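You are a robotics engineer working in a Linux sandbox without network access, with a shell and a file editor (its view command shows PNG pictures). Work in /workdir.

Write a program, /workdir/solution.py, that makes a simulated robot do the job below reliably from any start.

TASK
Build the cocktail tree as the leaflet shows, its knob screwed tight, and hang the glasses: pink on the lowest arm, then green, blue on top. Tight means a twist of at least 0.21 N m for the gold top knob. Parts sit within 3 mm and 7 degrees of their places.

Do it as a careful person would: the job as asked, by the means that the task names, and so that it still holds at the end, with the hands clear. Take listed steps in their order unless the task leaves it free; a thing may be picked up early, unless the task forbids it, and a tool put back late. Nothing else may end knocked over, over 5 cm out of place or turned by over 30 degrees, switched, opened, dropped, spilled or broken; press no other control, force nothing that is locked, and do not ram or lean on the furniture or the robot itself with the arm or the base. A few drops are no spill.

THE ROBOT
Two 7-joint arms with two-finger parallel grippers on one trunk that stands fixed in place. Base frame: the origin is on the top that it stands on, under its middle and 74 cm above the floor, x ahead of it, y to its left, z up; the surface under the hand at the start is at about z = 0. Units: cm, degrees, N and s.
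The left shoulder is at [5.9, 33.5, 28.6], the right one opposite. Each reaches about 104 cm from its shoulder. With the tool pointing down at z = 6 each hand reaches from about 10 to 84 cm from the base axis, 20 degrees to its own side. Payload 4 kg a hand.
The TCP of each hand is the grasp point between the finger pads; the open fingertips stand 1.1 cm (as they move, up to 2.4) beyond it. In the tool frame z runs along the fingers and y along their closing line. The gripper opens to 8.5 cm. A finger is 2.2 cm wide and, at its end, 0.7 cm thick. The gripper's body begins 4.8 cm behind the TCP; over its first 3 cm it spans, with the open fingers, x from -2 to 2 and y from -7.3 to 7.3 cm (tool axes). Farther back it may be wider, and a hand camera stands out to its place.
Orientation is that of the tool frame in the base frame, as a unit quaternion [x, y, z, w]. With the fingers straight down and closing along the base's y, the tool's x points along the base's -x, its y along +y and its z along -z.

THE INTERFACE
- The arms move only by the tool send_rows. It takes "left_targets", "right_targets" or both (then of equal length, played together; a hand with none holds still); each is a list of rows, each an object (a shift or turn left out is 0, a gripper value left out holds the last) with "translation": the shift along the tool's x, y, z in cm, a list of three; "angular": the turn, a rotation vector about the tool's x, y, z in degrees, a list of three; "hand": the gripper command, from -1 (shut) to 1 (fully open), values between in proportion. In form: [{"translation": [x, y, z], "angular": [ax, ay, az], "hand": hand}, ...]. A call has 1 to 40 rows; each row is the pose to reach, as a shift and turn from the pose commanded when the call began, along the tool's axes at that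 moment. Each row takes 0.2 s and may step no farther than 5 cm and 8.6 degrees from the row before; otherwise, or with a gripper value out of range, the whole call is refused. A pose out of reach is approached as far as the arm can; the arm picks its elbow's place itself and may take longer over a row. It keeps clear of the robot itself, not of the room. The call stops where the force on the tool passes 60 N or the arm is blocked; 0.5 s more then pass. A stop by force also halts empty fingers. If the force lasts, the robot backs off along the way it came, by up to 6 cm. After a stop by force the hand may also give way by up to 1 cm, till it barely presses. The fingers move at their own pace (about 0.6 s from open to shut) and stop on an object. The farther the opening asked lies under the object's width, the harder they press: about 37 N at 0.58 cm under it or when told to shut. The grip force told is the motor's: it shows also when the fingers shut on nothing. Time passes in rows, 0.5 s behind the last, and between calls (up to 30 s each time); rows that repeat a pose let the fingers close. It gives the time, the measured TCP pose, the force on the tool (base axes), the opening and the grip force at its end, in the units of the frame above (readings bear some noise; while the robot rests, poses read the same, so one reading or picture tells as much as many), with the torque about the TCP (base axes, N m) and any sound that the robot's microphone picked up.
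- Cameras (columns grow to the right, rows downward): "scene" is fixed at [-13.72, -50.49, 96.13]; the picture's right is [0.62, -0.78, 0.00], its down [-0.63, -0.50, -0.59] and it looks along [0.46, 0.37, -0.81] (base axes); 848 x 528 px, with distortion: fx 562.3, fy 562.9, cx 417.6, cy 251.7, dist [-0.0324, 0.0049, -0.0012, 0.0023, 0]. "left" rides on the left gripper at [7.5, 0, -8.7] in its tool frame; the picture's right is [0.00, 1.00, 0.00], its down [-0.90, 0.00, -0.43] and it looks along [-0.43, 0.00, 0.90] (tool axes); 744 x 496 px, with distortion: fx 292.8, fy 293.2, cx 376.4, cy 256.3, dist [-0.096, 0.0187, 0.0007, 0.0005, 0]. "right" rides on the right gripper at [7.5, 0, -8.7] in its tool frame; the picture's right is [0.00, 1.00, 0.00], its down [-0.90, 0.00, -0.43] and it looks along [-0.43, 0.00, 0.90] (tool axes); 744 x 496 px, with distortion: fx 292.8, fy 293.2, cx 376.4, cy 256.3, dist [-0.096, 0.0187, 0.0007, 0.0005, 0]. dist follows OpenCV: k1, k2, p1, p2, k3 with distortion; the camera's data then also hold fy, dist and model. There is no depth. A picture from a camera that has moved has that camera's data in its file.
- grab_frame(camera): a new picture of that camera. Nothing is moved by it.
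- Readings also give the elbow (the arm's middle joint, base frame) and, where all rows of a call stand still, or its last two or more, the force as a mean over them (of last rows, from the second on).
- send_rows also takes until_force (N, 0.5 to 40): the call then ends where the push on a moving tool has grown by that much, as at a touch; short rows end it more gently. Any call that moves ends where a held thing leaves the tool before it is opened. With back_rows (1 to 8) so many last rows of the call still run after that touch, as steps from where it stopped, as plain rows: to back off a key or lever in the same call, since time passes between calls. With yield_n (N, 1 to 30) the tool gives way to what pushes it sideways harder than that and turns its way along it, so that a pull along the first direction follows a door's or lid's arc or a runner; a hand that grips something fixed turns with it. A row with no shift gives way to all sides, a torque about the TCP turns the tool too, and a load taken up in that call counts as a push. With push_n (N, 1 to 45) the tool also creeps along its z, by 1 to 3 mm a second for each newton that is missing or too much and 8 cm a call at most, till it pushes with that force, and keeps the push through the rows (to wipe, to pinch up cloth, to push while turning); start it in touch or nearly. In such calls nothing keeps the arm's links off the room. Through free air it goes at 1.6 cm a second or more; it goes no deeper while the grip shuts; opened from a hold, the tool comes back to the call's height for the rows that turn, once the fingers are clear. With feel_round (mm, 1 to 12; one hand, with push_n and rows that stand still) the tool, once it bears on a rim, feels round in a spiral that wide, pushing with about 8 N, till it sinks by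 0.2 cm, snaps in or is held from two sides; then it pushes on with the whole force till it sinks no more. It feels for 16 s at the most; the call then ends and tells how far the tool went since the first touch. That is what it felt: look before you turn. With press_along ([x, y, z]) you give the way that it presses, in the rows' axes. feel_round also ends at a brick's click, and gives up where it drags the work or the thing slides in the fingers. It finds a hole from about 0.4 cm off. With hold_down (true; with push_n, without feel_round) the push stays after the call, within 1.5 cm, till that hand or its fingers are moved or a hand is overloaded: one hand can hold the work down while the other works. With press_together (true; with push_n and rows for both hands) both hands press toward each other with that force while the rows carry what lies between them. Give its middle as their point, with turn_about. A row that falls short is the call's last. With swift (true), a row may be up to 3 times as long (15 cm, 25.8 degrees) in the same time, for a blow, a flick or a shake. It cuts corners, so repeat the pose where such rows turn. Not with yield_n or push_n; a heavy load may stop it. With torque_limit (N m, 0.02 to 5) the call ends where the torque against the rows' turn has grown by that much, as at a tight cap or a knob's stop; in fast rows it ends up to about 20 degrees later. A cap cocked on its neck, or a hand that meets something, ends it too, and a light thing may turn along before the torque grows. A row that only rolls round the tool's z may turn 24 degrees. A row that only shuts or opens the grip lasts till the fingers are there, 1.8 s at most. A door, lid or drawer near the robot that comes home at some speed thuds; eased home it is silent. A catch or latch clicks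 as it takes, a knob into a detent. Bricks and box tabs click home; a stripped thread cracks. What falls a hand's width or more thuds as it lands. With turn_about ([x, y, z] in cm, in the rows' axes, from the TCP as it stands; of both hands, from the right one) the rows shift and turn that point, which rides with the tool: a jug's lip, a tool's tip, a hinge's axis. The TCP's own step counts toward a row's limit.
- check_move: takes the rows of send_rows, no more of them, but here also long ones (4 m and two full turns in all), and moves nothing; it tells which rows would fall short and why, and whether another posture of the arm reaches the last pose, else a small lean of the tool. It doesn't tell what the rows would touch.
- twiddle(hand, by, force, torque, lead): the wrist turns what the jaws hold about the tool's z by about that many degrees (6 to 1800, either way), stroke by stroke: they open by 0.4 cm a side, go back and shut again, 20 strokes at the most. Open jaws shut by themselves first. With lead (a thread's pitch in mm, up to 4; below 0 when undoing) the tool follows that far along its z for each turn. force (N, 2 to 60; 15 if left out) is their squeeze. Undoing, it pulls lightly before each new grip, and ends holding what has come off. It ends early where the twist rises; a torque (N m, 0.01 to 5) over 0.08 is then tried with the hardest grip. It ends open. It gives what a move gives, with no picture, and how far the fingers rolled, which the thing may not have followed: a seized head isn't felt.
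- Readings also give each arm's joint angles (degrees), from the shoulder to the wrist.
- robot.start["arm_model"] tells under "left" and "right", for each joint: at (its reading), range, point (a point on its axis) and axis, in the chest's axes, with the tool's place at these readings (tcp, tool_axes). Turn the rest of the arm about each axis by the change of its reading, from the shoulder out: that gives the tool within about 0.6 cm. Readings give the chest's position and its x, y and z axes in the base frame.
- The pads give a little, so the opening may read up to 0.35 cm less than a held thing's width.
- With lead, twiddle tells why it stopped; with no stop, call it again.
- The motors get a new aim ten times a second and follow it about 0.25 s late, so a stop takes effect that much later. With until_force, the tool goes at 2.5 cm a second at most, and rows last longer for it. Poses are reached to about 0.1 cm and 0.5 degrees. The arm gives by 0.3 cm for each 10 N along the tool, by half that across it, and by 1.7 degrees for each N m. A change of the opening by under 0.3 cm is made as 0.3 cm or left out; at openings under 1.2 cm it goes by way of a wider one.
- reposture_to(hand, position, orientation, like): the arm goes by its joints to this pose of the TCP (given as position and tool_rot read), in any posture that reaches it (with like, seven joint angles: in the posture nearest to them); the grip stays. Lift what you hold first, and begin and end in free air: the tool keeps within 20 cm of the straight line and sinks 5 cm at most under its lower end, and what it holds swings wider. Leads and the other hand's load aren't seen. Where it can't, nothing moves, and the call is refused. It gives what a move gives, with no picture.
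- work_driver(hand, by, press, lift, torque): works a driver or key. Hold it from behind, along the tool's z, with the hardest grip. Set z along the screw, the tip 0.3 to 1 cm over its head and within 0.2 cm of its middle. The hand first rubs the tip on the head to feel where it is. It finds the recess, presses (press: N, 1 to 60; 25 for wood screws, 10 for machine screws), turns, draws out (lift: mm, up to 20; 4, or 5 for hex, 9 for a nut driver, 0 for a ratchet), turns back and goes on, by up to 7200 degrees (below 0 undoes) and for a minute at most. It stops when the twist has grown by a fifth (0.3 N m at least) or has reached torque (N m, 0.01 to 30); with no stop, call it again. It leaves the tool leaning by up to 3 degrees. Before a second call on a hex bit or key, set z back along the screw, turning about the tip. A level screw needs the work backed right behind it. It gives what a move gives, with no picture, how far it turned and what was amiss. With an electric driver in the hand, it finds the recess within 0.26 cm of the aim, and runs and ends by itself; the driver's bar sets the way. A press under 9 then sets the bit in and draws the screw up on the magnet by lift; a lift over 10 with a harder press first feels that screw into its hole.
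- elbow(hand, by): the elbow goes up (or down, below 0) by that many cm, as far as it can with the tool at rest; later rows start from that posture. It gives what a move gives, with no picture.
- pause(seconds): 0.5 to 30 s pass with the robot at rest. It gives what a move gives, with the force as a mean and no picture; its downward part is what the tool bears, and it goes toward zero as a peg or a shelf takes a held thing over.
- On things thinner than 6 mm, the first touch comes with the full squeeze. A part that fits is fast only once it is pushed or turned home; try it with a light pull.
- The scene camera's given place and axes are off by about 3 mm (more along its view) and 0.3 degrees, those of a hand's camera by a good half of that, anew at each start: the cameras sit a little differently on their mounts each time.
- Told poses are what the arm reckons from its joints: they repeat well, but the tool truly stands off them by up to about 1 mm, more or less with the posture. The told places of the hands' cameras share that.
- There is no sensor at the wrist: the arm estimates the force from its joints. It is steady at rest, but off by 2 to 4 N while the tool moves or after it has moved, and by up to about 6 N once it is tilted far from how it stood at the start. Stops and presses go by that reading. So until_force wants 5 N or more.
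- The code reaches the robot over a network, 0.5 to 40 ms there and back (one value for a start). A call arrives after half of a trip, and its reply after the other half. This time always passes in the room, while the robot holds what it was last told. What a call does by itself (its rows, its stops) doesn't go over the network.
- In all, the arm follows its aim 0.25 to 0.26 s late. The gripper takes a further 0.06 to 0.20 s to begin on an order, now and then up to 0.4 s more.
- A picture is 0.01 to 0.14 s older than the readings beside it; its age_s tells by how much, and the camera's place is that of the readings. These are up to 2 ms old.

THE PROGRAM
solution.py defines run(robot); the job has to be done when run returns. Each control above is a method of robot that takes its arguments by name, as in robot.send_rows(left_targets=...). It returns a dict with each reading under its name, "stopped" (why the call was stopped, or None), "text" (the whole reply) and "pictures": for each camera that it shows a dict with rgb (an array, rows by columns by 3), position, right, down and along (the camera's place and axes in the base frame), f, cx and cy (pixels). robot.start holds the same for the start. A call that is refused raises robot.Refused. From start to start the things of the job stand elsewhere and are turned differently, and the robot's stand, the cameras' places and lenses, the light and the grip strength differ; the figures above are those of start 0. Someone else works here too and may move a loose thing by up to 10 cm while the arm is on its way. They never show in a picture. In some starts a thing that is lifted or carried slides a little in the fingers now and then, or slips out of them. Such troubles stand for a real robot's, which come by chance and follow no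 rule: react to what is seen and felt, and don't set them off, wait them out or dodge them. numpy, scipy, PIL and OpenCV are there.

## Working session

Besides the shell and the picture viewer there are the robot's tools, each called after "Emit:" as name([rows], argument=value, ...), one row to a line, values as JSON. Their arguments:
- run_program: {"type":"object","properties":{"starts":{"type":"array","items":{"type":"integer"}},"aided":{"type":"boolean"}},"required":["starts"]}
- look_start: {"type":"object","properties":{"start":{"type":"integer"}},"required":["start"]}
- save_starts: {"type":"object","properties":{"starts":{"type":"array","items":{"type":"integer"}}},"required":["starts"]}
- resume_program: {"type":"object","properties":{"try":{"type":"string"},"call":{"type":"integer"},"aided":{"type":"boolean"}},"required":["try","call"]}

Start 0 reads:
time_s: 0.0
left_position: [41.44, 19.91, 26.5]
left_tool_rot: [0.0, 1.0, 0.0, 0.0]
left_force: [0.0, 0.0, 0.0]
left_wrist_torque: [0.0, 0.0, 0.0]
left_finger_gap: 8.52
left_finger_force: 0.0
left_joint angles: [-9.9, 15.8, -38.1, 99.9, 10.5, 67.9, 148.8]
left_elbow: [16.8, 35.6, 69.18]
right_position: [49.74, -21.97, 30.4]
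right_tool_rot: [0.0, 1.0, 0.0, 0.0]
right_force: [0.0, 0.0, 0.0]
right_wrist_torque: [0.0, 0.0, 0.0]
right_finger_gap: 8.52
right_finger_force: 0.0
right_joint angles: [-22.8, 32.3, -62.9, 81.1, 28.6, 83.7, 140.5]
right_elbow: [25.9, -42.3, 64.5]
chest position: [0.01, 0.01, 28.58]
chest axes: [[1.0, 0.0004, 0.0], [-0.0004, 1.0, 0.0], [0.0, 0.0, 1.0]]
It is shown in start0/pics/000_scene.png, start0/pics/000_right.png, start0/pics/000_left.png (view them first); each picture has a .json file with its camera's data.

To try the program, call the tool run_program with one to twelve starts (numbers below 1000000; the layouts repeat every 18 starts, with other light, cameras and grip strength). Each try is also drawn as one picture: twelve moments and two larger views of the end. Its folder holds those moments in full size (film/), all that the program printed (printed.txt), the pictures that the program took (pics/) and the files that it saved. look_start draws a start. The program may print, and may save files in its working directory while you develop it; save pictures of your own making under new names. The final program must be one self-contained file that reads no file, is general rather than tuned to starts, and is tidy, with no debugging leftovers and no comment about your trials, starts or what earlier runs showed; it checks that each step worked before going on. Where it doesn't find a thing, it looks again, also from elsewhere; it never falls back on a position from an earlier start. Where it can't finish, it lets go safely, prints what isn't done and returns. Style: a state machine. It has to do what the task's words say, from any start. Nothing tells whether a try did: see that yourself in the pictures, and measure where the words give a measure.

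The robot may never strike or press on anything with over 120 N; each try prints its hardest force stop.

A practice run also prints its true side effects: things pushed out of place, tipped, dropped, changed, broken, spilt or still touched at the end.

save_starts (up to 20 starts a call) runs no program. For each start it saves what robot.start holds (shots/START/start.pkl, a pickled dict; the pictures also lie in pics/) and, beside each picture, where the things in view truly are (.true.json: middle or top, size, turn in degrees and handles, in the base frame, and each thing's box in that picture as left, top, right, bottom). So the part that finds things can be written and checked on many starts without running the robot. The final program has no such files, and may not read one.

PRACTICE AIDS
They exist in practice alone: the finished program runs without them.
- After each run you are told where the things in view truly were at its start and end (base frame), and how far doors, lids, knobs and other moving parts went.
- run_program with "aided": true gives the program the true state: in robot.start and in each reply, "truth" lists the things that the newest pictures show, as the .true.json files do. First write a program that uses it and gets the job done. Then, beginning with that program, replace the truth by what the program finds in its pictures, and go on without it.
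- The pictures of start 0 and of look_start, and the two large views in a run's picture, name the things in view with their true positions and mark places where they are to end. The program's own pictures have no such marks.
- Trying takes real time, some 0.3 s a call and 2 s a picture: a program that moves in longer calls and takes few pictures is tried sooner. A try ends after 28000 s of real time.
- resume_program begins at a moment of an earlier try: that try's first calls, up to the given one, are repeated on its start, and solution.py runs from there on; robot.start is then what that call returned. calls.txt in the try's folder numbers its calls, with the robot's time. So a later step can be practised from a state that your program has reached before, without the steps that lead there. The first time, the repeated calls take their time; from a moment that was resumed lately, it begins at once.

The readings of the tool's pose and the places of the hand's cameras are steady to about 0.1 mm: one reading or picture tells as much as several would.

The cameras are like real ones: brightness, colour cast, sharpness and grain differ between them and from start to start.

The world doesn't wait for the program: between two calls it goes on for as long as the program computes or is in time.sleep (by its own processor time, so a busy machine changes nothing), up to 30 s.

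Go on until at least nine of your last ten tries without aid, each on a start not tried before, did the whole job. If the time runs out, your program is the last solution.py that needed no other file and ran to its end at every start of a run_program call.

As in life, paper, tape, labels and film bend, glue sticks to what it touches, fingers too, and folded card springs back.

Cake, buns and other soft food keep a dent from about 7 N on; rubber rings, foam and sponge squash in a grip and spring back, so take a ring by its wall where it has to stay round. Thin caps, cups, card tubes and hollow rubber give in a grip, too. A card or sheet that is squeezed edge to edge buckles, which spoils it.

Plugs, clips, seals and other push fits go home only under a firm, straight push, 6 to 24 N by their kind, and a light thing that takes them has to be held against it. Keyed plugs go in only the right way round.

```bash
cd /workdir; ls -laR . | head -50; cat start0/pics/*.json; nproc; free -g; python3 -c "import cv2, numpy, scipy; print(cv2.__version__, numpy.__version__, scipy.__version__)"
```

```text
.:
total 16
drwxr-xr-x  4 agent agent 4096 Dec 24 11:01 .
drwxr-xr-x 22 root  root  4096 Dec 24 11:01 ..
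drwxr-xr-x  2 agent agent 4096 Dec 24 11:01 pics
drwxr-xr-x  3 agent agent 4096 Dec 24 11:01 start0

./pics:
total 8
drwxr-xr-x 2 agent agent 4096 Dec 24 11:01 .
drwxr-xr-x 4 agent agent 4096 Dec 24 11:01 ..

./start0:
total 12
drwxr-xr-x 3 agent agent 4096 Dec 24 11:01 .
drwxr-xr-x 4 agent agent 4096 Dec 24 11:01 ..
drwxr-xr-x 2 agent agent 4096 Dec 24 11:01 pics

./start0/pics:
total 1600
drwxr-xr-x 2 agent agent   4096 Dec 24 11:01 .
drwxr-xr-x 3 agent agent   4096 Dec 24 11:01 ..
-rw-r--r-- 1 agent agent    270 Jan  1  1970 000_left.json
-rw-r--r-- 1 agent agent 434403 Jan  1  1970 000_left.png
-rw-r--r-- 1 agent agent    268 Jan  1  1970 000_right.json
-rw-r--r-- 1 agent agent 510819 Jan  1  1970 000_right.png
-rw-r--r-- 1 agent agent    276 Jan  1  1970 000_scene.json
-rw-r--r-- 1 agent agent 667417 Jan  1  1970 000_scene.png
{"position": [33.94, 19.86, 35.16], "right": [0.0004, 1.0, -0.0013], "down": [0.9025, 0.0001, 0.4308], "along": [0.4308, -0.0014, -0.9025], "f": 292.8, "cx": 376.4, "cy": 256.3, "fy": 293.2, "dist": [-0.096, 0.0187, 0.0007, 0.0005, 0], "model": "radial", "age_s": 0.038}{"position": [42.29, -22.02, 39.2], "right": [0.0004, 1.0, -0.0009], "down": [0.9022, -0.0, 0.4311], "along": [0.4311, -0.0009, -0.9022], "f": 292.8, "cx": 376.4, "cy": 256.3, "fy": 293.2, "dist": [-0.096, 0.0187, 0.0007, 0.0005, 0], "model": "radial", "age_s": 0.039}{"position": [-13.72, -50.49, 96.13], "right": [0.6222, -0.7828, 0.0], "down": [-0.6308, -0.5014, -0.5922], "along": [0.4636, 0.3685, -0.8058], "f": 562.3, "cx": 417.6, "cy": 251.7, "fy": 562.9, "dist": [-0.0324, 0.0049, -0.0012, 0.0023, 0], "model": "radial", "age_s": 0.073}2
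               total        used        free      shared  buff/cache   available
Mem:               3           0           3           0           0           3
Swap:              0           0           0
4.12.0 2.3.5 1.16.1
```

View /workdir/start0/pics/000_scene.png

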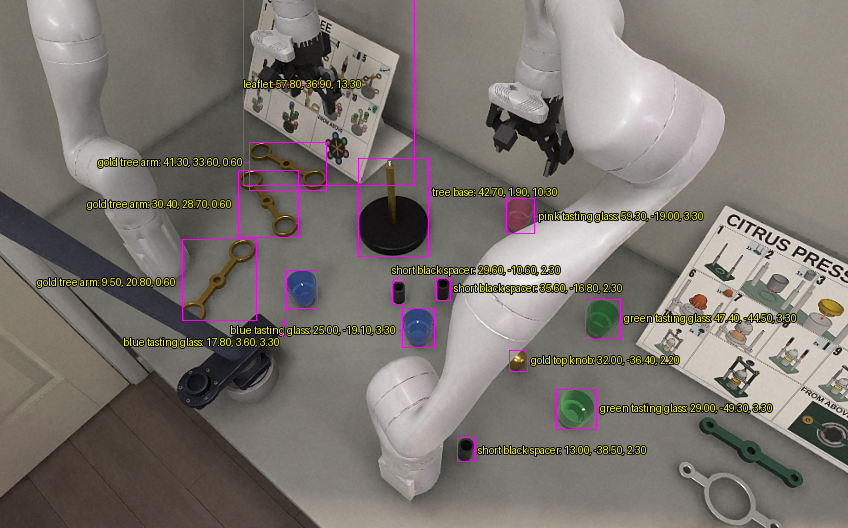

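View /workdir/start0/pics/000_right.png

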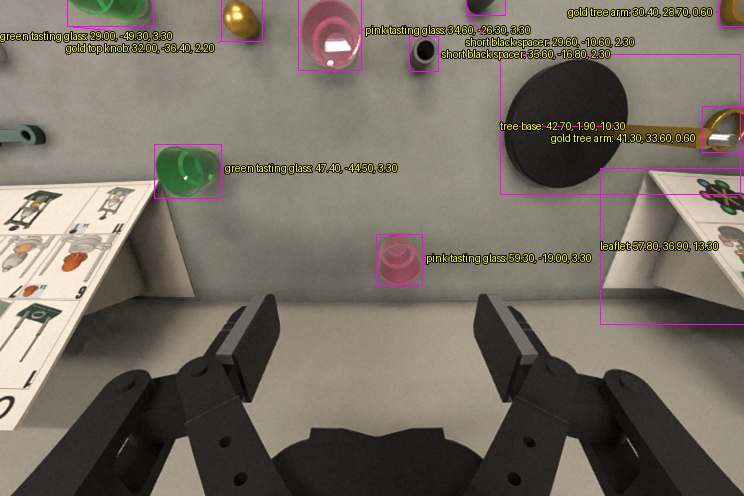

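View /workdir/start0/pics/000_left.png

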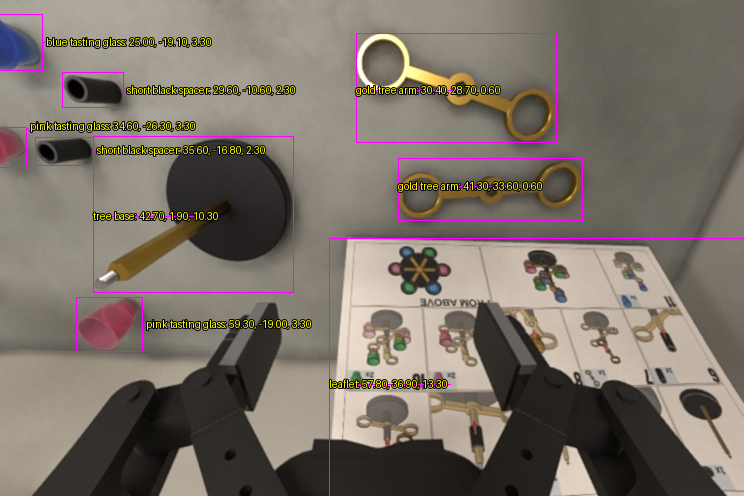

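Emit:
save_starts(starts=[0,1,2,3,4,5,6,7,8,9,10,11,12,13,14,15,16,17])

```text
shots/0: start.pkl, pics/000_scene.true.json, pics/000_right.true.json, pics/000_left.true.json
shots/1: start.pkl, pics/000_scene.true.json, pics/000_right.true.json, pics/000_left.true.json
shots/2: start.pkl, pics/000_scene.true.json, pics/000_right.true.json, pics/000_left.true.json
shots/3: start.pkl, pics/000_scene.true.json, pics/000_right.true.json, pics/000_left.true.json
shots/4: start.pkl, pics/000_scene.true.json, pics/000_right.true.json, pics/000_left.true.json
shots/5: start.pkl, pics/000_scene.true.json, pics/000_right.true.json, pics/000_left.true.json
shots/6: start.pkl, pics/000_scene.true.json, pics/000_right.true.json, pics/000_left.true.json
shots/7: start.pkl, pics/000_scene.true.json, pics/000_right.true.json, pics/000_left.true.json
shots/8: start.pkl, pics/000_scene.true.json, pics/000_right.true.json, pics/000_left.true.json
shots/9: start.pkl, pics/000_scene.true.json, pics/000_right.true.json, pics/000_left.true.json
shots/10: start.pkl, pics/000_scene.true.json, pics/000_right.true.json, pics/000_left.true.json
shots/11: start.pkl, pics/000_scene.true.json, pics/000_right.true.json, pics/000_left.true.json
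shots/12: start.pkl, pics/000_scene.true.json, pics/000_right.true.json, pics/000_left.true.json
shots/13: start.pkl, pics/000_scene.true.json, pics/000_right.true.json, pics/000_left.true.json
shots/14: start.pkl, pics/000_scene.true.json, pics/000_right.true.json, pics/000_left.true.json
shots/15: start.pkl, pics/000_scene.true.json, pics/000_right.true.json, pics/000_left.true.json
shots/16: start.pkl, pics/000_scene.true.json, pics/000_right.true.json, pics/000_left.true.json
shots/17: start.pkl, pics/000_scene.true.json, pics/000_right.true.json, pics/000_left.true.json
```

```bash
cd /workdir; ls shots/0 shots/0/pics; cat shots/0/pics/000_scene.true.json; echo; python3 -c "
import pickle
s=pickle.load(open('shots/0/start.pkl','rb'))
for k,v in s.items():
    if k!='pictures': print(k,repr(v))
for k,v in s['pictures'].items():
    print(k,{a:b for a,b in v.items() if a!='rgb'})
"
```

```text
shots/0:
pics
start.pkl

shots/0/pics:
000_left.json
000_left.png
000_left.true.json
000_right.json
000_right.png
000_right.true.json
000_scene.json
000_scene.png
000_scene.true.json
{"time_s": 0.0, "things": [{"name": "tree base", "centre": [42.7, 1.9, 10.3], "size": [15.0, 15.0, 20.7], "yaw": -1.0, "tilt": 0, "foot_top_z": [0.0, 20.7], "box": [358, 158, 428, 256]}, {"name": "short black spacer", "centre": [35.6, -16.8, 2.3], "size": [2.5, 2.5, 4.5], "yaw": -168.0, "tilt": 0, "foot_top_z": [0.0, 4.5], "box": [436, 278, 450, 300]}, {"name": "gold tree arm", "centre": [9.5, 20.8, 0.6], "size": [22.4, 5.3, 1.2], "yaw": 14.0, "tilt": 0, "foot_top_z": [0.0, 1.2], "box": [182, 239, 256, 320]}, {"name": "pink tasting glass", "centre": [59.3, -19.0, 3.3], "size": [5.8, 5.8, 6.6], "yaw": -126.0, "tilt": 0, "foot_top_z": [0.0, 6.6], "box": [506, 198, 534, 233]}, {"name": "pink tasting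 glass", "centre": [34.6, -26.3, 3.3], "size": [5.8, 5.8, 6.6], "yaw": 53.0, "tilt": 0, "foot_top_z": [0.0, 6.6]}, {"name": "short black spacer", "centre": [13.0, -38.5, 2.3], "size": [2.5, 2.5, 4.5], "yaw": 26.0, "tilt": 0, "foot_top_z": [0.0, 4.5], "box": [457, 437, 474, 461]}, {"name": "gold tree arm", "centre": [30.4, 28.7, 0.6], "size": [22.4, 5.3, 1.2], "yaw": -106.0, "tilt": 0, "foot_top_z": [0.0, 1.2], "box": [238, 170, 298, 237]}, {"name": "green tasting glass", "centre": [29.0, -49.3, 3.3], "size": [5.8, 5.8, 6.6], "yaw": -100.0, "tilt": 0, "foot_top_z": [0.0, 6.6], "box": [556, 389, 596, 429]}, {"name": "green tasting glass", "centre": [47.4, -44.5, 3.3], "size": [5.8, 5.8, 6.6], "yaw": -173.0, "tilt": 0, "foot_top_z": [0.0, 6.6], "box": [585, 299, 620, 339]}, {"name": "short black spacer", "centre": [29.6, -10.6, 2.3], "size": [2.5, 2.5, 4.5], "yaw": -100.0, "tilt": 0, "foot_top_z": [0.0, 4.5], "box": [392, 281, 405, 304]}, {"name": "gold tree arm", "centre": [41.3, 33.6, 0.6], "size": [22.4, 5.3, 1.2], "yaw": -85.0, "tilt": 0, "foot_top_z": [0.0, 1.2], "box": [249, 142, 326, 190]}, {"name": "blue tasting glass", "centre": [25.0, -19.1, 3.3], "size": [5.8, 5.8, 6.6], "yaw": -158.0, "tilt": 0, "foot_top_z": [0.0, 6.6], "box": [402, 308, 434, 347]}, {"name": "blue tasting glass", "centre": [17.8, 3.6, 3.3], "size": [5.8, 5.8, 6.6], "yaw": -120.0, "tilt": 0, "foot_top_z": [0.0, 6.6], "box": [286, 270, 317, 308]}, {"name": "gold top knob", "centre": [32.0, -36.4, 2.2], "size": [3.2, 3.2, 4.3], "yaw": 70.0, "tilt": 0, "foot_top_z": [0.0, 4.3], "box": [509, 350, 527, 371]}, {"name": "leaflet", "centre": [57.8, 36.9, 13.3], "size": [42.0, 19.3, 26.5], "yaw": -91.0, "tilt": 0, "foot_top_z": [0.0, 26.5], "box": [243, -13, 414, 185]}]}
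stopped None
text 'time_s: 0.0\nleft_position: [41.44, 19.91, 26.5]\nleft_tool_rot: [0.0, 1.0, 0.0, 0.0]\nleft_force: [0.0, 0.0, 0.0]\nleft_wrist_torque: [0.0, 0.0, 0.0]\nleft_finger_gap: 8.52\nleft_finger_force: 0.0\nleft_joint angles: [-9.9, 15.8, -38.1, 99.9, 10.5, 67.9, 148.8]\nleft_elbow: [16.8, 35.6, 69.18]\nright_position: [49.74, -21.97, 30.4]\nright_tool_rot: [0.0, 1.0, 0.0, 0.0]\nright_force: [0.0, 0.0, 0.0]\nright_wrist_torque: [0.0, 0.0, 0.0]\nright_finger_gap: 8.52\nright_finger_force: 0.0\nright_joint angles: [-22.8, 32.3, -62.9, 81.1, 28.6, 83.7, 140.5]\nright_elbow: [25.9, -42.3, 64.5]\nchest position: [0.01, 0.01, 28.58]\nchest axes: [[1.0, 0.0004, 0.0], [-0.0004, 1.0, 0.0], [0.0, 0.0, 1.0]]'
time_s 0.0
left_position [41.44, 19.91, 26.5]
left_tool_rot [0.0, 1.0, 0.0, 0.0]
left_force [0.0, 0.0, 0.0]
left_wrist_torque [0.0, 0.0, 0.0]
left_finger_gap 8.52
left_finger_force 0.0
left_joint angles [-9.9, 15.8, -38.1, 99.9, 10.5, 67.9, 148.8]
left_elbow [16.8, 35.6, 69.18]
right_position [49.74, -21.97, 30.4]
right_tool_rot [0.0, 1.0, 0.0, 0.0]
right_force [0.0, 0.0, 0.0]
right_wrist_torque [0.0, 0.0, 0.0]
right_finger_gap 8.52
right_finger_force 0.0
right_joint angles [-22.8, 32.3, -62.9, 81.1, 28.6, 83.7, 140.5]
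right_elbow [25.9, -42.3, 64.5]
chest position [0.01, 0.01, 28.58]
chest axes [[1.0, 0.0004, 0.0], [-0.0004, 1.0, 0.0], [0.0, 0.0, 1.0]]
arm_model {'left': {'at': [-9.86, 15.85, -38.13, 99.85, 10.47, 67.9, 148.81], 'range': [[-175.0, 175.0], [-126.0, 126.0], [-175.0, 175.0], [2.0, 145.0], [-175.0, 175.0], [-117.0, 117.0], [-175.0, 175.0]], 'point': [[6.0, 33.0, -12.83], [5.91, 33.53, 0.0], [11.46, 35.14, 20.24], [16.83, 35.57, 40.59], [33.07, 25.01, 32.85], [41.45, 19.91, 28.87], [41.44, 19.89, 12.12]], 'axis': [[0.0, 0.0, -1.0], [-0.1713, 0.9852, 0.0], [0.269, 0.0468, 0.962], [0.4505, 0.8767, -0.1686], [0.7927, -0.4797, -0.3762], [0.5176, 0.8556, -0.0002], [0.0, -0.0002, -1.0]], 'slides': [False, False, False, False, False, False, False], 'tcp': [41.44, 19.89, -2.08], 'tool_axes': [[-1.0, -0.0002, 0.0], [-0.0002, 1.0, -0.0002], [0.0, -0.0002, -1.0]]}, 'right': {'at': [-22.78, 32.27, -62.93, 81.07, 28.58, 83.73, 140.55], 'range': [[-175.0, 175.0], [-126.0, 126.0], [-175.0, 175.0], [2.0, 145.0], [-175.0, 175.0], [-117.0, 117.0], [-175.0, 175.0]], 'point': [[6.0, -33.0, -12.83], [5.79, -33.5, 0.0], [15.9, -38.43, 17.79], [25.92, -42.33, 35.88], [41.59, -28.71, 33.92], [49.71, -22.01, 32.77], [49.71, -21.99, 16.03]], 'axis': [[0.0, 0.0, 1.0], [0.3873, 0.922, 0.0], [-0.4922, 0.2067, -0.8456], [-0.5179, 0.7112, 0.4754], [-0.7676, -0.6316, 0.1087], [-0.6354, 0.7722, -0.0003], [-0.0006, -0.0001, 1.0]], 'slides': [False, False, False, False, False, False, False], 'tcp': [49.72, -21.99, 1.82], 'tool_axes': [[-1.0, 0.0, -0.0006], [0.0, 1.0, 0.0001], [0.0006, 0.0001, -1.0]]}}
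scene {'position': array([-13.72, -50.49,  96.13]), 'right': array([ 0.6222, -0.7828,  0.    ]), 'down': array([-0.6308, -0.5014, -0.5922]), 'along': array([ 0.4636,  0.3685, -0.8058]), 'f': 562.3, 'cx': 417.6, 'cy': 251.7, 'fy': 562.9, 'dist': array([-0.0324,  0.0049, -0.0012,  0.0023,  0.    ]), 'model': 'radial', 'age_s': 0.073}
right {'position': array([ 42.29, -22.02,  39.2 ]), 'right': array([ 4.e-04,  1.e+00, -9.e-04]), 'down': array([ 0.9022, -0.    ,  0.4311]), 'along': array([ 4.311e-01, -9.000e-04, -9.022e-01]), 'f': 292.8, 'cx': 376.4, 'cy': 256.3, 'fy': 293.2, 'dist': array([-0.096 ,  0.0187,  0.0007,  0.0005,  0.    ]), 'model': 'radial', 'age_s': 0.039}
left {'position': array([33.94, 19.86, 35.16]), 'right': array([ 4.0e-04,  1.0e+00, -1.3e-03]), 'down': array([9.025e-01, 1.000e-04, 4.308e-01]), 'along': array([ 0.4308, -0.0014, -0.9025]), 'f': 292.8, 'cx': 376.4, 'cy': 256.3, 'fy': 293.2, 'dist': array([-0.096 ,  0.0187,  0.0007,  0.0005,  0.    ]), 'model': 'radial', 'age_s': 0.038}
```

```bash
cd /workdir; mkdir -p dev; cat > dev/mont.py <<'E'
import cv2,numpy as np,sys
def mont(files,out,cols,scale=1.0):
    ims=[cv2.imread(f) if isinstance(f,str) else f for f in files]
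    h=max(i.shape[0] for i in ims); w=max(i.shape[1] for i in ims)
    rows=(len(ims)+cols-1)//cols
    M=np.zeros((rows*h,cols*w,3),np.uint8)
    for k,i in enumerate(ims):
        M[k//cols*h:k//cols*h+i.shape[0],k%cols*w:k%cols*w+i.shape[1]]=i
    if scale!=1: M=cv2.resize(M,None,fx=scale,fy=scale,interpolation=cv2.INTER_AREA if scale<1 else cv2.INTER_CUBIC)
    cv2.imwrite(out,M)
if __name__=='__main__':
    mont(sys.argv[4:],sys.argv[1],int(sys.argv[2]),float(sys.argv[3]))
E
python3 dev/mont.py pics/m1.png 3 0.75 shots/{0,1,2,3,4,5,6,7,8}/pics/000_scene.png
python3 dev/mont.py pics/m2.png 3 0.75 shots/{9,10,11,12,13,14,15,16,17}/pics/000_scene.png
python3 - <<'E'
import json,pickle
for s in range(18):
    T={}
    for c in ['scene','left','right']:
        for t in json.load(open(f'shots/{s}/pics/000_{c}.true.json'))['things']:
            T[(t['name'],tuple(t['centre']))]=t
    st=pickle.load(open(f'shots/{s}/start.pkl','rb'))
    print('---',s,st['left_position'],st['right_position'],st['chest position'],st['pictures']['scene']['position'])
    o={}
    for k in sorted(T):
        t=T[k]
        o.setdefault((t['name'],tuple(t['size'])),[]).append((t['centre'][0],t['centre'][1],t['yaw']) if 'glass' not in t['name'] and 'spacer' not in t['name'] and 'knob' not in t['name'] else (t['centre'][0],t['centre'][1]))
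    for k,v in o.items(): print('  ',k[0],k[1],v)
E
```

```text
--- 0 [41.44, 19.91, 26.5] [49.74, -21.97, 30.4] [0.01, 0.01, 28.58] [-13.72 -50.49  96.13]
   blue tasting glass (5.8, 5.8, 6.6) [(17.8, 3.6), (25.0, -19.1)]
   gold top knob (3.2, 3.2, 4.3) [(32.0, -36.4)]
   gold tree arm (22.4, 5.3, 1.2) [(9.5, 20.8, 14.0), (30.4, 28.7, -106.0), (41.3, 33.6, -85.0)]
   green tasting glass (5.8, 5.8, 6.6) [(29.0, -49.3), (47.4, -44.5)]
   leaflet (42.0, 19.3, 26.5) [(57.8, 36.9, -91.0)]
   pink tasting glass (5.8, 5.8, 6.6) [(34.6, -26.3), (59.3, -19.0)]
   short black spacer (2.5, 2.5, 4.5) [(13.0, -38.5), (29.6, -10.6), (35.6, -16.8)]
   tree base (15.0, 15.0, 20.7) [(42.7, 1.9, -1.0)]
--- 1 [16.81, 66.17, 34.73] [37.33, 4.77, 33.19] [0.01, 0.01, 28.6] [-10.71   3.87  80.82]
   blue tasting glass (5.8, 5.8, 6.6) [(23.7, 16.8), (56.5, 17.1)]
   gold top knob (3.2, 3.2, 4.3) [(36.3, 25.3)]
   gold tree arm (22.4, 5.3, 1.2) [(7.0, 59.3, -132.0), (24.5, 75.4, -78.0), (36.6, 71.7, -87.0)]
   green tasting glass (5.8, 5.8, 6.6) [(11.5, 21.1), (52.2, 35.4)]
   leaflet (42.0, 19.3, 26.5) [(53.9, -28.0, -90.0)]
   pink tasting glass (5.8, 5.8, 6.6) [(18.3, 30.7), (33.1, 17.4)]
   short black spacer (2.5, 2.5, 4.5) [(5.9, 46.0), (27.1, 57.3), (39.8, 43.2)]
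   tree base (15.0, 15.0, 20.7) [(26.5, 45.5, -85.0)]
--- 2 [42.41, 62.1, 28.33] [37.58, 0.69, 29.87] [0.01, -0.01, 28.58] [ -9.9  -44.78  87.58]
   blue tasting glass (5.8, 5.8, 6.6) [(49.6, -22.4), (51.4, 23.0)]
   gold top knob (3.2, 3.2, 4.3) [(42.6, -5.1)]
   gold tree arm (22.4, 5.3, 1.2) [(7.6, 53.6, 166.0), (30.0, 46.7, -73.0), (42.6, 49.7, -94.0)]
   green tasting glass (5.8, 5.8, 6.6) [(13.8, -2.0), (45.1, 8.5)]
   leaflet (42.0, 19.3, 26.5) [(58.4, 54.2, -91.0)]
   pink tasting glass (5.8, 5.8, 6.6) [(27.0, 0.8), (36.2, 3.3)]
   short black spacer (2.5, 2.5, 4.5) [(19.8, -12.7), (32.4, -14.8), (46.1, 15.3)]
   tree base (15.0, 15.0, 20.7) [(25.8, 20.9, 66.0)]
--- 3 [54.26, 2.94, 28.45] [47.96, -39.92, 33.83] [0.01, 0.0, 28.58] [  -7.29 -107.97   90.21]
   blue tasting glass (5.8, 5.8, 6.6) [(27.5, -22.8), (29.4, -35.0)]
   gold top knob (3.2, 3.2, 4.3) [(41.5, -36.5)]
   gold tree arm (22.4, 5.3, 1.2) [(19.9, 13.6, -108.0), (32.9, 16.2, -86.0), (41.8, 17.8, -91.0)]
   green tasting glass (5.8, 5.8, 6.6) [(10.8, -43.0), (33.5, -45.2)]
   leaflet (42.0, 19.3, 26.5) [(57.7, 18.8, -86.0)]
   pink tasting glass (5.8, 5.8, 6.6) [(39.1, -21.6), (52.2, -20.3)]
   short black spacer (2.5, 2.5, 4.5) [(44.5, -6.2), (53.7, -28.6)]
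   tree base (15.0, 15.0, 20.7) [(24.7, -7.7, 94.0)]
--- 4 [45.18, 55.31, 34.07] [37.52, 2.95, 31.97] [0.0, -0.0, 28.58] [-43.7  -51.07  57.33]
   blue tasting glass (5.8, 5.8, 6.6) [(18.8, -15.0), (43.7, -27.3)]
   gold top knob (3.2, 3.2, 4.3) [(27.2, -16.4)]
   gold tree arm (22.4, 5.3, 1.2) [(17.1, 52.3, 108.0), (30.4, 47.9, -82.0), (41.8, 46.5, 90.0)]
   green tasting glass (5.8, 5.8, 6.6) [(12.8, 13.4), (18.6, -3.2)]
   leaflet (42.0, 19.3, 26.5) [(58.9, 57.6, -89.0)]
   pink tasting glass (5.8, 5.8, 6.6) [(19.5, 32.7), (32.0, -6.6)]
   short black spacer (2.5, 2.5, 4.5) [(38.2, 6.6), (42.7, -7.9), (43.6, 5.0)]
   tree base (15.0, 15.0, 20.7) [(36.6, 22.9, 101.0)]
--- 5 [40.66, 47.68, 30.69] [37.19, 5.77, 33.79] [0.0, -0.01, 28.58] [-14.8  -38.82  79.23]
   blue tasting glass (5.8, 5.8, 6.6) [(8.0, 6.8), (33.5, 13.5)]
   gold top knob (3.2, 3.2, 4.3) [(35.6, -1.4)]
   gold tree arm (22.4, 5.3, 1.2) [(7.7, 50.1, -64.0), (29.2, 63.3, 101.0), (40.0, 60.7, -80.0)]
   green tasting glass (5.8, 5.8, 6.6) [(17.7, 14.2), (46.9, -3.3)]
   leaflet (42.0, 19.3, 26.5) [(57.7, 62.3, -86.0)]
   pink tasting glass (5.8, 5.8, 6.6) [(44.7, 31.2), (56.4, 17.0)]
   short black spacer (2.5, 2.5, 4.5) [(5.6, 13.4), (25.4, 9.4), (39.4, -11.9)]
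   tree base (15.0, 15.0, 20.7) [(29.6, 31.8, -14.0)]
--- 6 [45.27, 8.2, 27.98] [52.47, -44.21, 30.35] [0.0, 0.01, 28.56] [-55.42 -85.07 100.5 ]
   blue tasting glass (5.8, 5.8, 6.6) [(34.3, -41.8), (47.4, -21.8)]
   gold top knob (3.2, 3.2, 4.3) [(40.6, -29.4)]
   gold tree arm (22.4, 5.3, 1.2) [(18.1, 20.3, -74.0), (31.8, 20.6, -87.0), (41.5, 26.6, 101.0)]
   green tasting glass (5.8, 5.8, 6.6) [(5.1, -19.9), (43.9, -42.9)]
   leaflet (42.0, 19.3, 26.5) [(59.5, 23.9, -90.0)]
   pink tasting glass (5.8, 5.8, 6.6) [(22.4, -36.1), (26.0, -18.4)]
   short black spacer (2.5, 2.5, 4.5) [(49.3, -13.0), (54.5, -50.9)]
   tree base (15.0, 15.0, 20.7) [(19.4, -2.6, -171.0)]
--- 7 [45.95, 42.61, 34.46] [37.49, -2.99, 34.53] [0.01, -0.02, 28.59] [-19.5  -65.44 103.25]
   blue tasting glass (5.8, 5.8, 6.6) [(13.8, 5.7), (39.3, -12.2)]
   gold top knob (3.2, 3.2, 4.3) [(26.7, -6.1)]
   gold tree arm (22.4, 5.3, 1.2) [(17.6, 50.8, -118.0), (30.4, 50.3, -87.0), (43.1, 47.0, -88.0)]
   green tasting glass (5.8, 5.8, 6.6) [(10.9, -20.1), (41.4, 12.2)]
   leaflet (42.0, 19.3, 26.5) [(58.0, 52.6, -90.0)]
   pink tasting glass (5.8, 5.8, 6.6) [(36.5, -0.6), (55.7, 19.9)]
   short black spacer (2.5, 2.5, 4.5) [(15.7, -5.9), (50.2, 8.0), (63.5, -4.0)]
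   tree base (15.0, 15.0, 20.7) [(20.0, 23.7, -6.0)]
--- 8 [46.04, 0.93, 35.95] [45.94, -37.87, 28.97] [-0.0, -0.0, 28.59] [-2.65 38.22 95.36]
   blue tasting glass (5.8, 5.8, 6.6) [(14.7, -26.1), (60.1, -38.5)]
   gold top knob (3.2, 3.2, 4.3) [(39.2, -32.2)]
   gold tree arm (22.4, 5.3, 1.2) [(12.7, 13.9, 76.0), (23.6, 14.0, 83.0), (34.8, 17.4, -93.0)]
   green tasting glass (5.8, 5.8, 6.6) [(18.4, -45.6), (29.4, -32.3)]
   leaflet (42.0, 19.3, 26.5) [(58.7, 22.0, -93.0)]
   pink tasting glass (5.8, 5.8, 6.6) [(10.0, -6.2), (25.2, -5.0)]
   short black spacer (2.5, 2.5, 4.5) [(30.0, -17.8), (32.4, -3.8), (45.6, -39.5)]
   tree base (15.0, 15.0, 20.7) [(48.3, -16.7, -85.0)]
--- 9 [46.06, -0.21, 35.93] [44.29, -52.45, 29.72] [-0.02, -0.01, 28.57] [-42.1  -84.3  102.47]
   blue tasting glass (5.8, 5.8, 6.6) [(28.8, -57.3), (34.1, -25.5)]
   gold top knob (3.2, 3.2, 4.3) [(26.1, -42.6)]
   gold tree arm (22.4, 5.3, 1.2) [(11.1, 6.5, -88.0), (32.8, 16.8, -85.0), (42.2, 22.0, -84.0)]
   green tasting glass (5.8, 5.8, 6.6) [(12.3, -13.9), (24.5, -31.5)]
   leaflet (42.0, 19.3, 26.5) [(58.1, 25.3, -89.0), (58.9, -83.0, -90.0)]
   pink tasting glass (5.8, 5.8, 6.6) [(50.8, -19.2), (56.9, -35.9)]
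   short black spacer (2.5, 2.5, 4.5) [(19.6, -41.0), (34.2, -33.8), (45.6, -51.1)]
   tree base (15.0, 15.0, 20.7) [(31.4, -6.1, 91.0)]
--- 10 [54.37, -0.1, 28.02] [42.53, -43.96, 30.15] [0.03, -0.01, 28.6] [ -10.76 -110.82   59.85]
   blue tasting glass (5.8, 5.8, 6.6) [(41.5, -12.3), (51.1, -53.6)]
   gold top knob (3.2, 3.2, 4.3) [(43.7, -33.0)]
   gold tree arm (22.4, 5.3, 1.2) [(18.2, 6.9, -123.0), (32.6, 7.3, -81.0), (43.0, 6.2, 84.0)]
   green tasting glass (5.8, 5.8, 6.6) [(20.2, -65.0), (39.4, -69.0)]
   leaflet (42.0, 19.3, 26.5) [(58.4, 12.5, -91.0)]
   pink tasting glass (5.8, 5.8, 6.6) [(19.8, -31.6), (33.2, -38.7)]
   short black spacer (2.5, 2.5, 4.5) [(12.9, -42.8), (35.6, -26.5), (41.8, -39.4)]
   tree base (15.0, 15.0, 20.7) [(17.5, -16.8, -12.0)]
--- 11 [37.63, -0.65, 27.33] [40.38, -49.77, 28.96] [0.01, -0.02, 28.58] [ -24.57 -119.59   89.35]
   blue tasting glass (5.8, 5.8, 6.6) [(49.0, -46.7), (56.0, -32.2)]
   gold top knob (3.2, 3.2, 4.3) [(13.8, -59.9)]
   gold tree arm (22.4, 5.3, 1.2) [(11.5, 13.1, -18.0), (30.8, 7.8, -86.0), (41.0, 7.9, -84.0)]
   green tasting glass (5.8, 5.8, 6.6) [(15.2, -29.0), (34.6, -50.9)]
   leaflet (42.0, 19.3, 26.5) [(58.9, 13.0, -90.0)]
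   pink tasting glass (5.8, 5.8, 6.6) [(57.3, -20.8)]
   short black spacer (2.5, 2.5, 4.5) [(20.2, -41.9), (38.9, -40.3), (49.9, -55.9)]
   tree base (15.0, 15.0, 20.7) [(35.4, -24.3, 50.0)]
--- 12 [42.33, 62.2, 30.77] [37.26, 5.11, 30.98] [-0.01, 0.01, 28.58] [-33.73 -39.83 120.13]
   blue tasting glass (5.8, 5.8, 6.6) [(15.3, -5.5), (50.4, 15.0)]
   gold top knob (3.2, 3.2, 4.3) [(18.4, -20.5)]
   gold tree arm (22.4, 5.3, 1.2) [(14.7, 58.6, -142.0), (30.1, 49.3, -90.0), (37.9, 49.9, -91.0)]
   green tasting glass (5.8, 5.8, 6.6) [(22.0, 28.8), (26.8, -11.0)]
   leaflet (42.0, 19.3, 26.5) [(57.4, 52.0, -89.0)]
   pink tasting glass (5.8, 5.8, 6.6) [(17.0, 38.5), (30.4, 5.1)]
   short black spacer (2.5, 2.5, 4.5) [(28.3, -2.6), (53.2, 1.5), (58.7, 20.1)]
   tree base (15.0, 15.0, 20.7) [(36.5, 23.9, 7.0)]
--- 13 [44.98, 9.22, 28.81] [46.34, -28.41, 33.37] [-0.01, -0.01, 28.59] [ -43.24 -111.05  143.46]
   blue tasting glass (5.8, 5.8, 6.6) [(31.5, -25.3), (39.1, -47.4)]
   gold top knob (3.2, 3.2, 4.3) [(21.2, -45.4)]
   gold tree arm (22.4, 5.3, 1.2) [(15.6, 23.2, -176.0), (32.8, 28.5, -88.0), (41.4, 29.6, -84.0)]
   green tasting glass (5.8, 5.8, 6.6) [(52.9, -5.1)]
   leaflet (42.0, 19.3, 26.5) [(57.0, 31.2, -90.0)]
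   pink tasting glass (5.8, 5.8, 6.6) [(9.7, -4.5), (50.8, -20.6)]
   short black spacer (2.5, 2.5, 4.5) [(24.9, -36.9), (52.2, -13.6), (52.7, -28.7)]
   tree base (15.0, 15.0, 20.7) [(30.3, 5.3, 55.0)]
--- 14 [39.61, 23.29, 28.89] [37.26, -5.09, 33.24] [-0.01, -0.0, 28.6] [-10.94 -32.75  99.24]
   blue tasting glass (5.8, 5.8, 6.6) [(22.5, -19.1), (33.9, -19.4)]
   gold top knob (3.2, 3.2, 4.3) [(56.0, -20.6)]
   gold tree arm (22.4, 5.3, 1.2) [(10.9, 21.7, 171.0), (23.0, 47.2, 143.0), (41.0, 50.1, -92.0)]
   green tasting glass (5.8, 5.8, 6.6) [(9.8, -6.9), (47.7, -13.7)]
   leaflet (42.0, 19.3, 26.5) [(59.3, 43.4, -91.0)]
   pink tasting glass (5.8, 5.8, 6.6) [(21.3, 6.6), (32.6, -8.2)]
   short black spacer (2.5, 2.5, 4.5) [(11.3, 7.0), (38.1, -31.4), (43.7, -6.8)]
   tree base (15.0, 15.0, 20.7) [(41.6, 10.0, 33.0)]
--- 15 [44.97, 9.45, 28.29] [45.4, -29.89, 30.87] [-0.02, -0.0, 28.59] [-5.16 39.82 96.38]
   blue tasting glass (5.8, 5.8, 6.6) [(17.4, -15.9), (19.4, -33.6)]
   gold top knob (3.2, 3.2, 4.3) [(42.1, -35.6)]
   gold tree arm (22.4, 5.3, 1.2) [(7.5, 16.5, 53.0), (22.9, 18.8, -79.0), (34.8, 27.1, -80.0)]
   green tasting glass (5.8, 5.8, 6.6) [(7.3, -21.3), (29.3, -36.1)]
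   leaflet (42.0, 19.3, 26.5) [(53.5, 25.9, -90.0)]
   pink tasting glass (5.8, 5.8, 6.6) [(37.8, -22.8), (39.5, -4.4)]
   short black spacer (2.5, 2.5, 4.5) [(12.9, -8.2), (22.0, -50.5), (56.8, -24.0)]
   tree base (15.0, 15.0, 20.7) [(26.5, -2.0, -90.0)]
--- 16 [44.57, 11.33, 29.53] [47.39, -26.66, 27.71] [-0.0, -0.01, 28.58] [ -34.3  -120.21  131.59]
   blue tasting glass (5.8, 5.8, 6.6) [(13.3, -10.3), (49.4, -20.9)]
   gold top knob (3.2, 3.2, 4.3) [(29.8, -27.1)]
   gold tree arm (22.4, 5.3, 1.2) [(9.7, 17.6, -12.0), (30.5, 23.6, -94.0), (40.0, 19.0, -93.0)]
   green tasting glass (5.8, 5.8, 6.6) [(16.8, -36.8), (34.1, -36.8)]
   leaflet (42.0, 19.3, 26.5) [(58.3, 20.5, -90.0)]
   pink tasting glass (5.8, 5.8, 6.6) [(53.7, -40.8), (56.6, -7.2)]
   short black spacer (2.5, 2.5, 4.5) [(17.0, -51.8), (40.0, -22.9), (46.2, -39.0)]
   tree base (15.0, 15.0, 20.7) [(33.5, -6.3, -125.0)]
--- 17 [40.17, 60.77, 28.25] [37.14, 5.91, 31.63] [0.0, -0.01, 28.57] [-16.48  80.33  89.02]
   blue tasting glass (5.8, 5.8, 6.6) [(31.5, -4.6), (54.7, 26.4)]
   gold top knob (3.2, 3.2, 4.3) [(49.9, 15.7)]
   gold tree arm (22.4, 5.3, 1.2) [(8.7, 60.0, -46.0), (27.3, 53.0, -106.0), (43.5, 45.5, -96.0)]
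   green tasting glass (5.8, 5.8, 6.6) [(7.6, 8.0), (43.2, -3.1)]
   leaflet (42.0, 19.3, 26.5) [(59.4, 60.2, -89.0)]
   pink tasting glass (5.8, 5.8, 6.6) [(12.3, 43.4), (40.9, 6.7)]
   short black spacer (2.5, 2.5, 4.5) [(16.4, -0.2), (23.2, -10.0), (29.7, -11.5)]
   tree base (15.0, 15.0, 20.7) [(29.5, 29.6, -169.0)]
```

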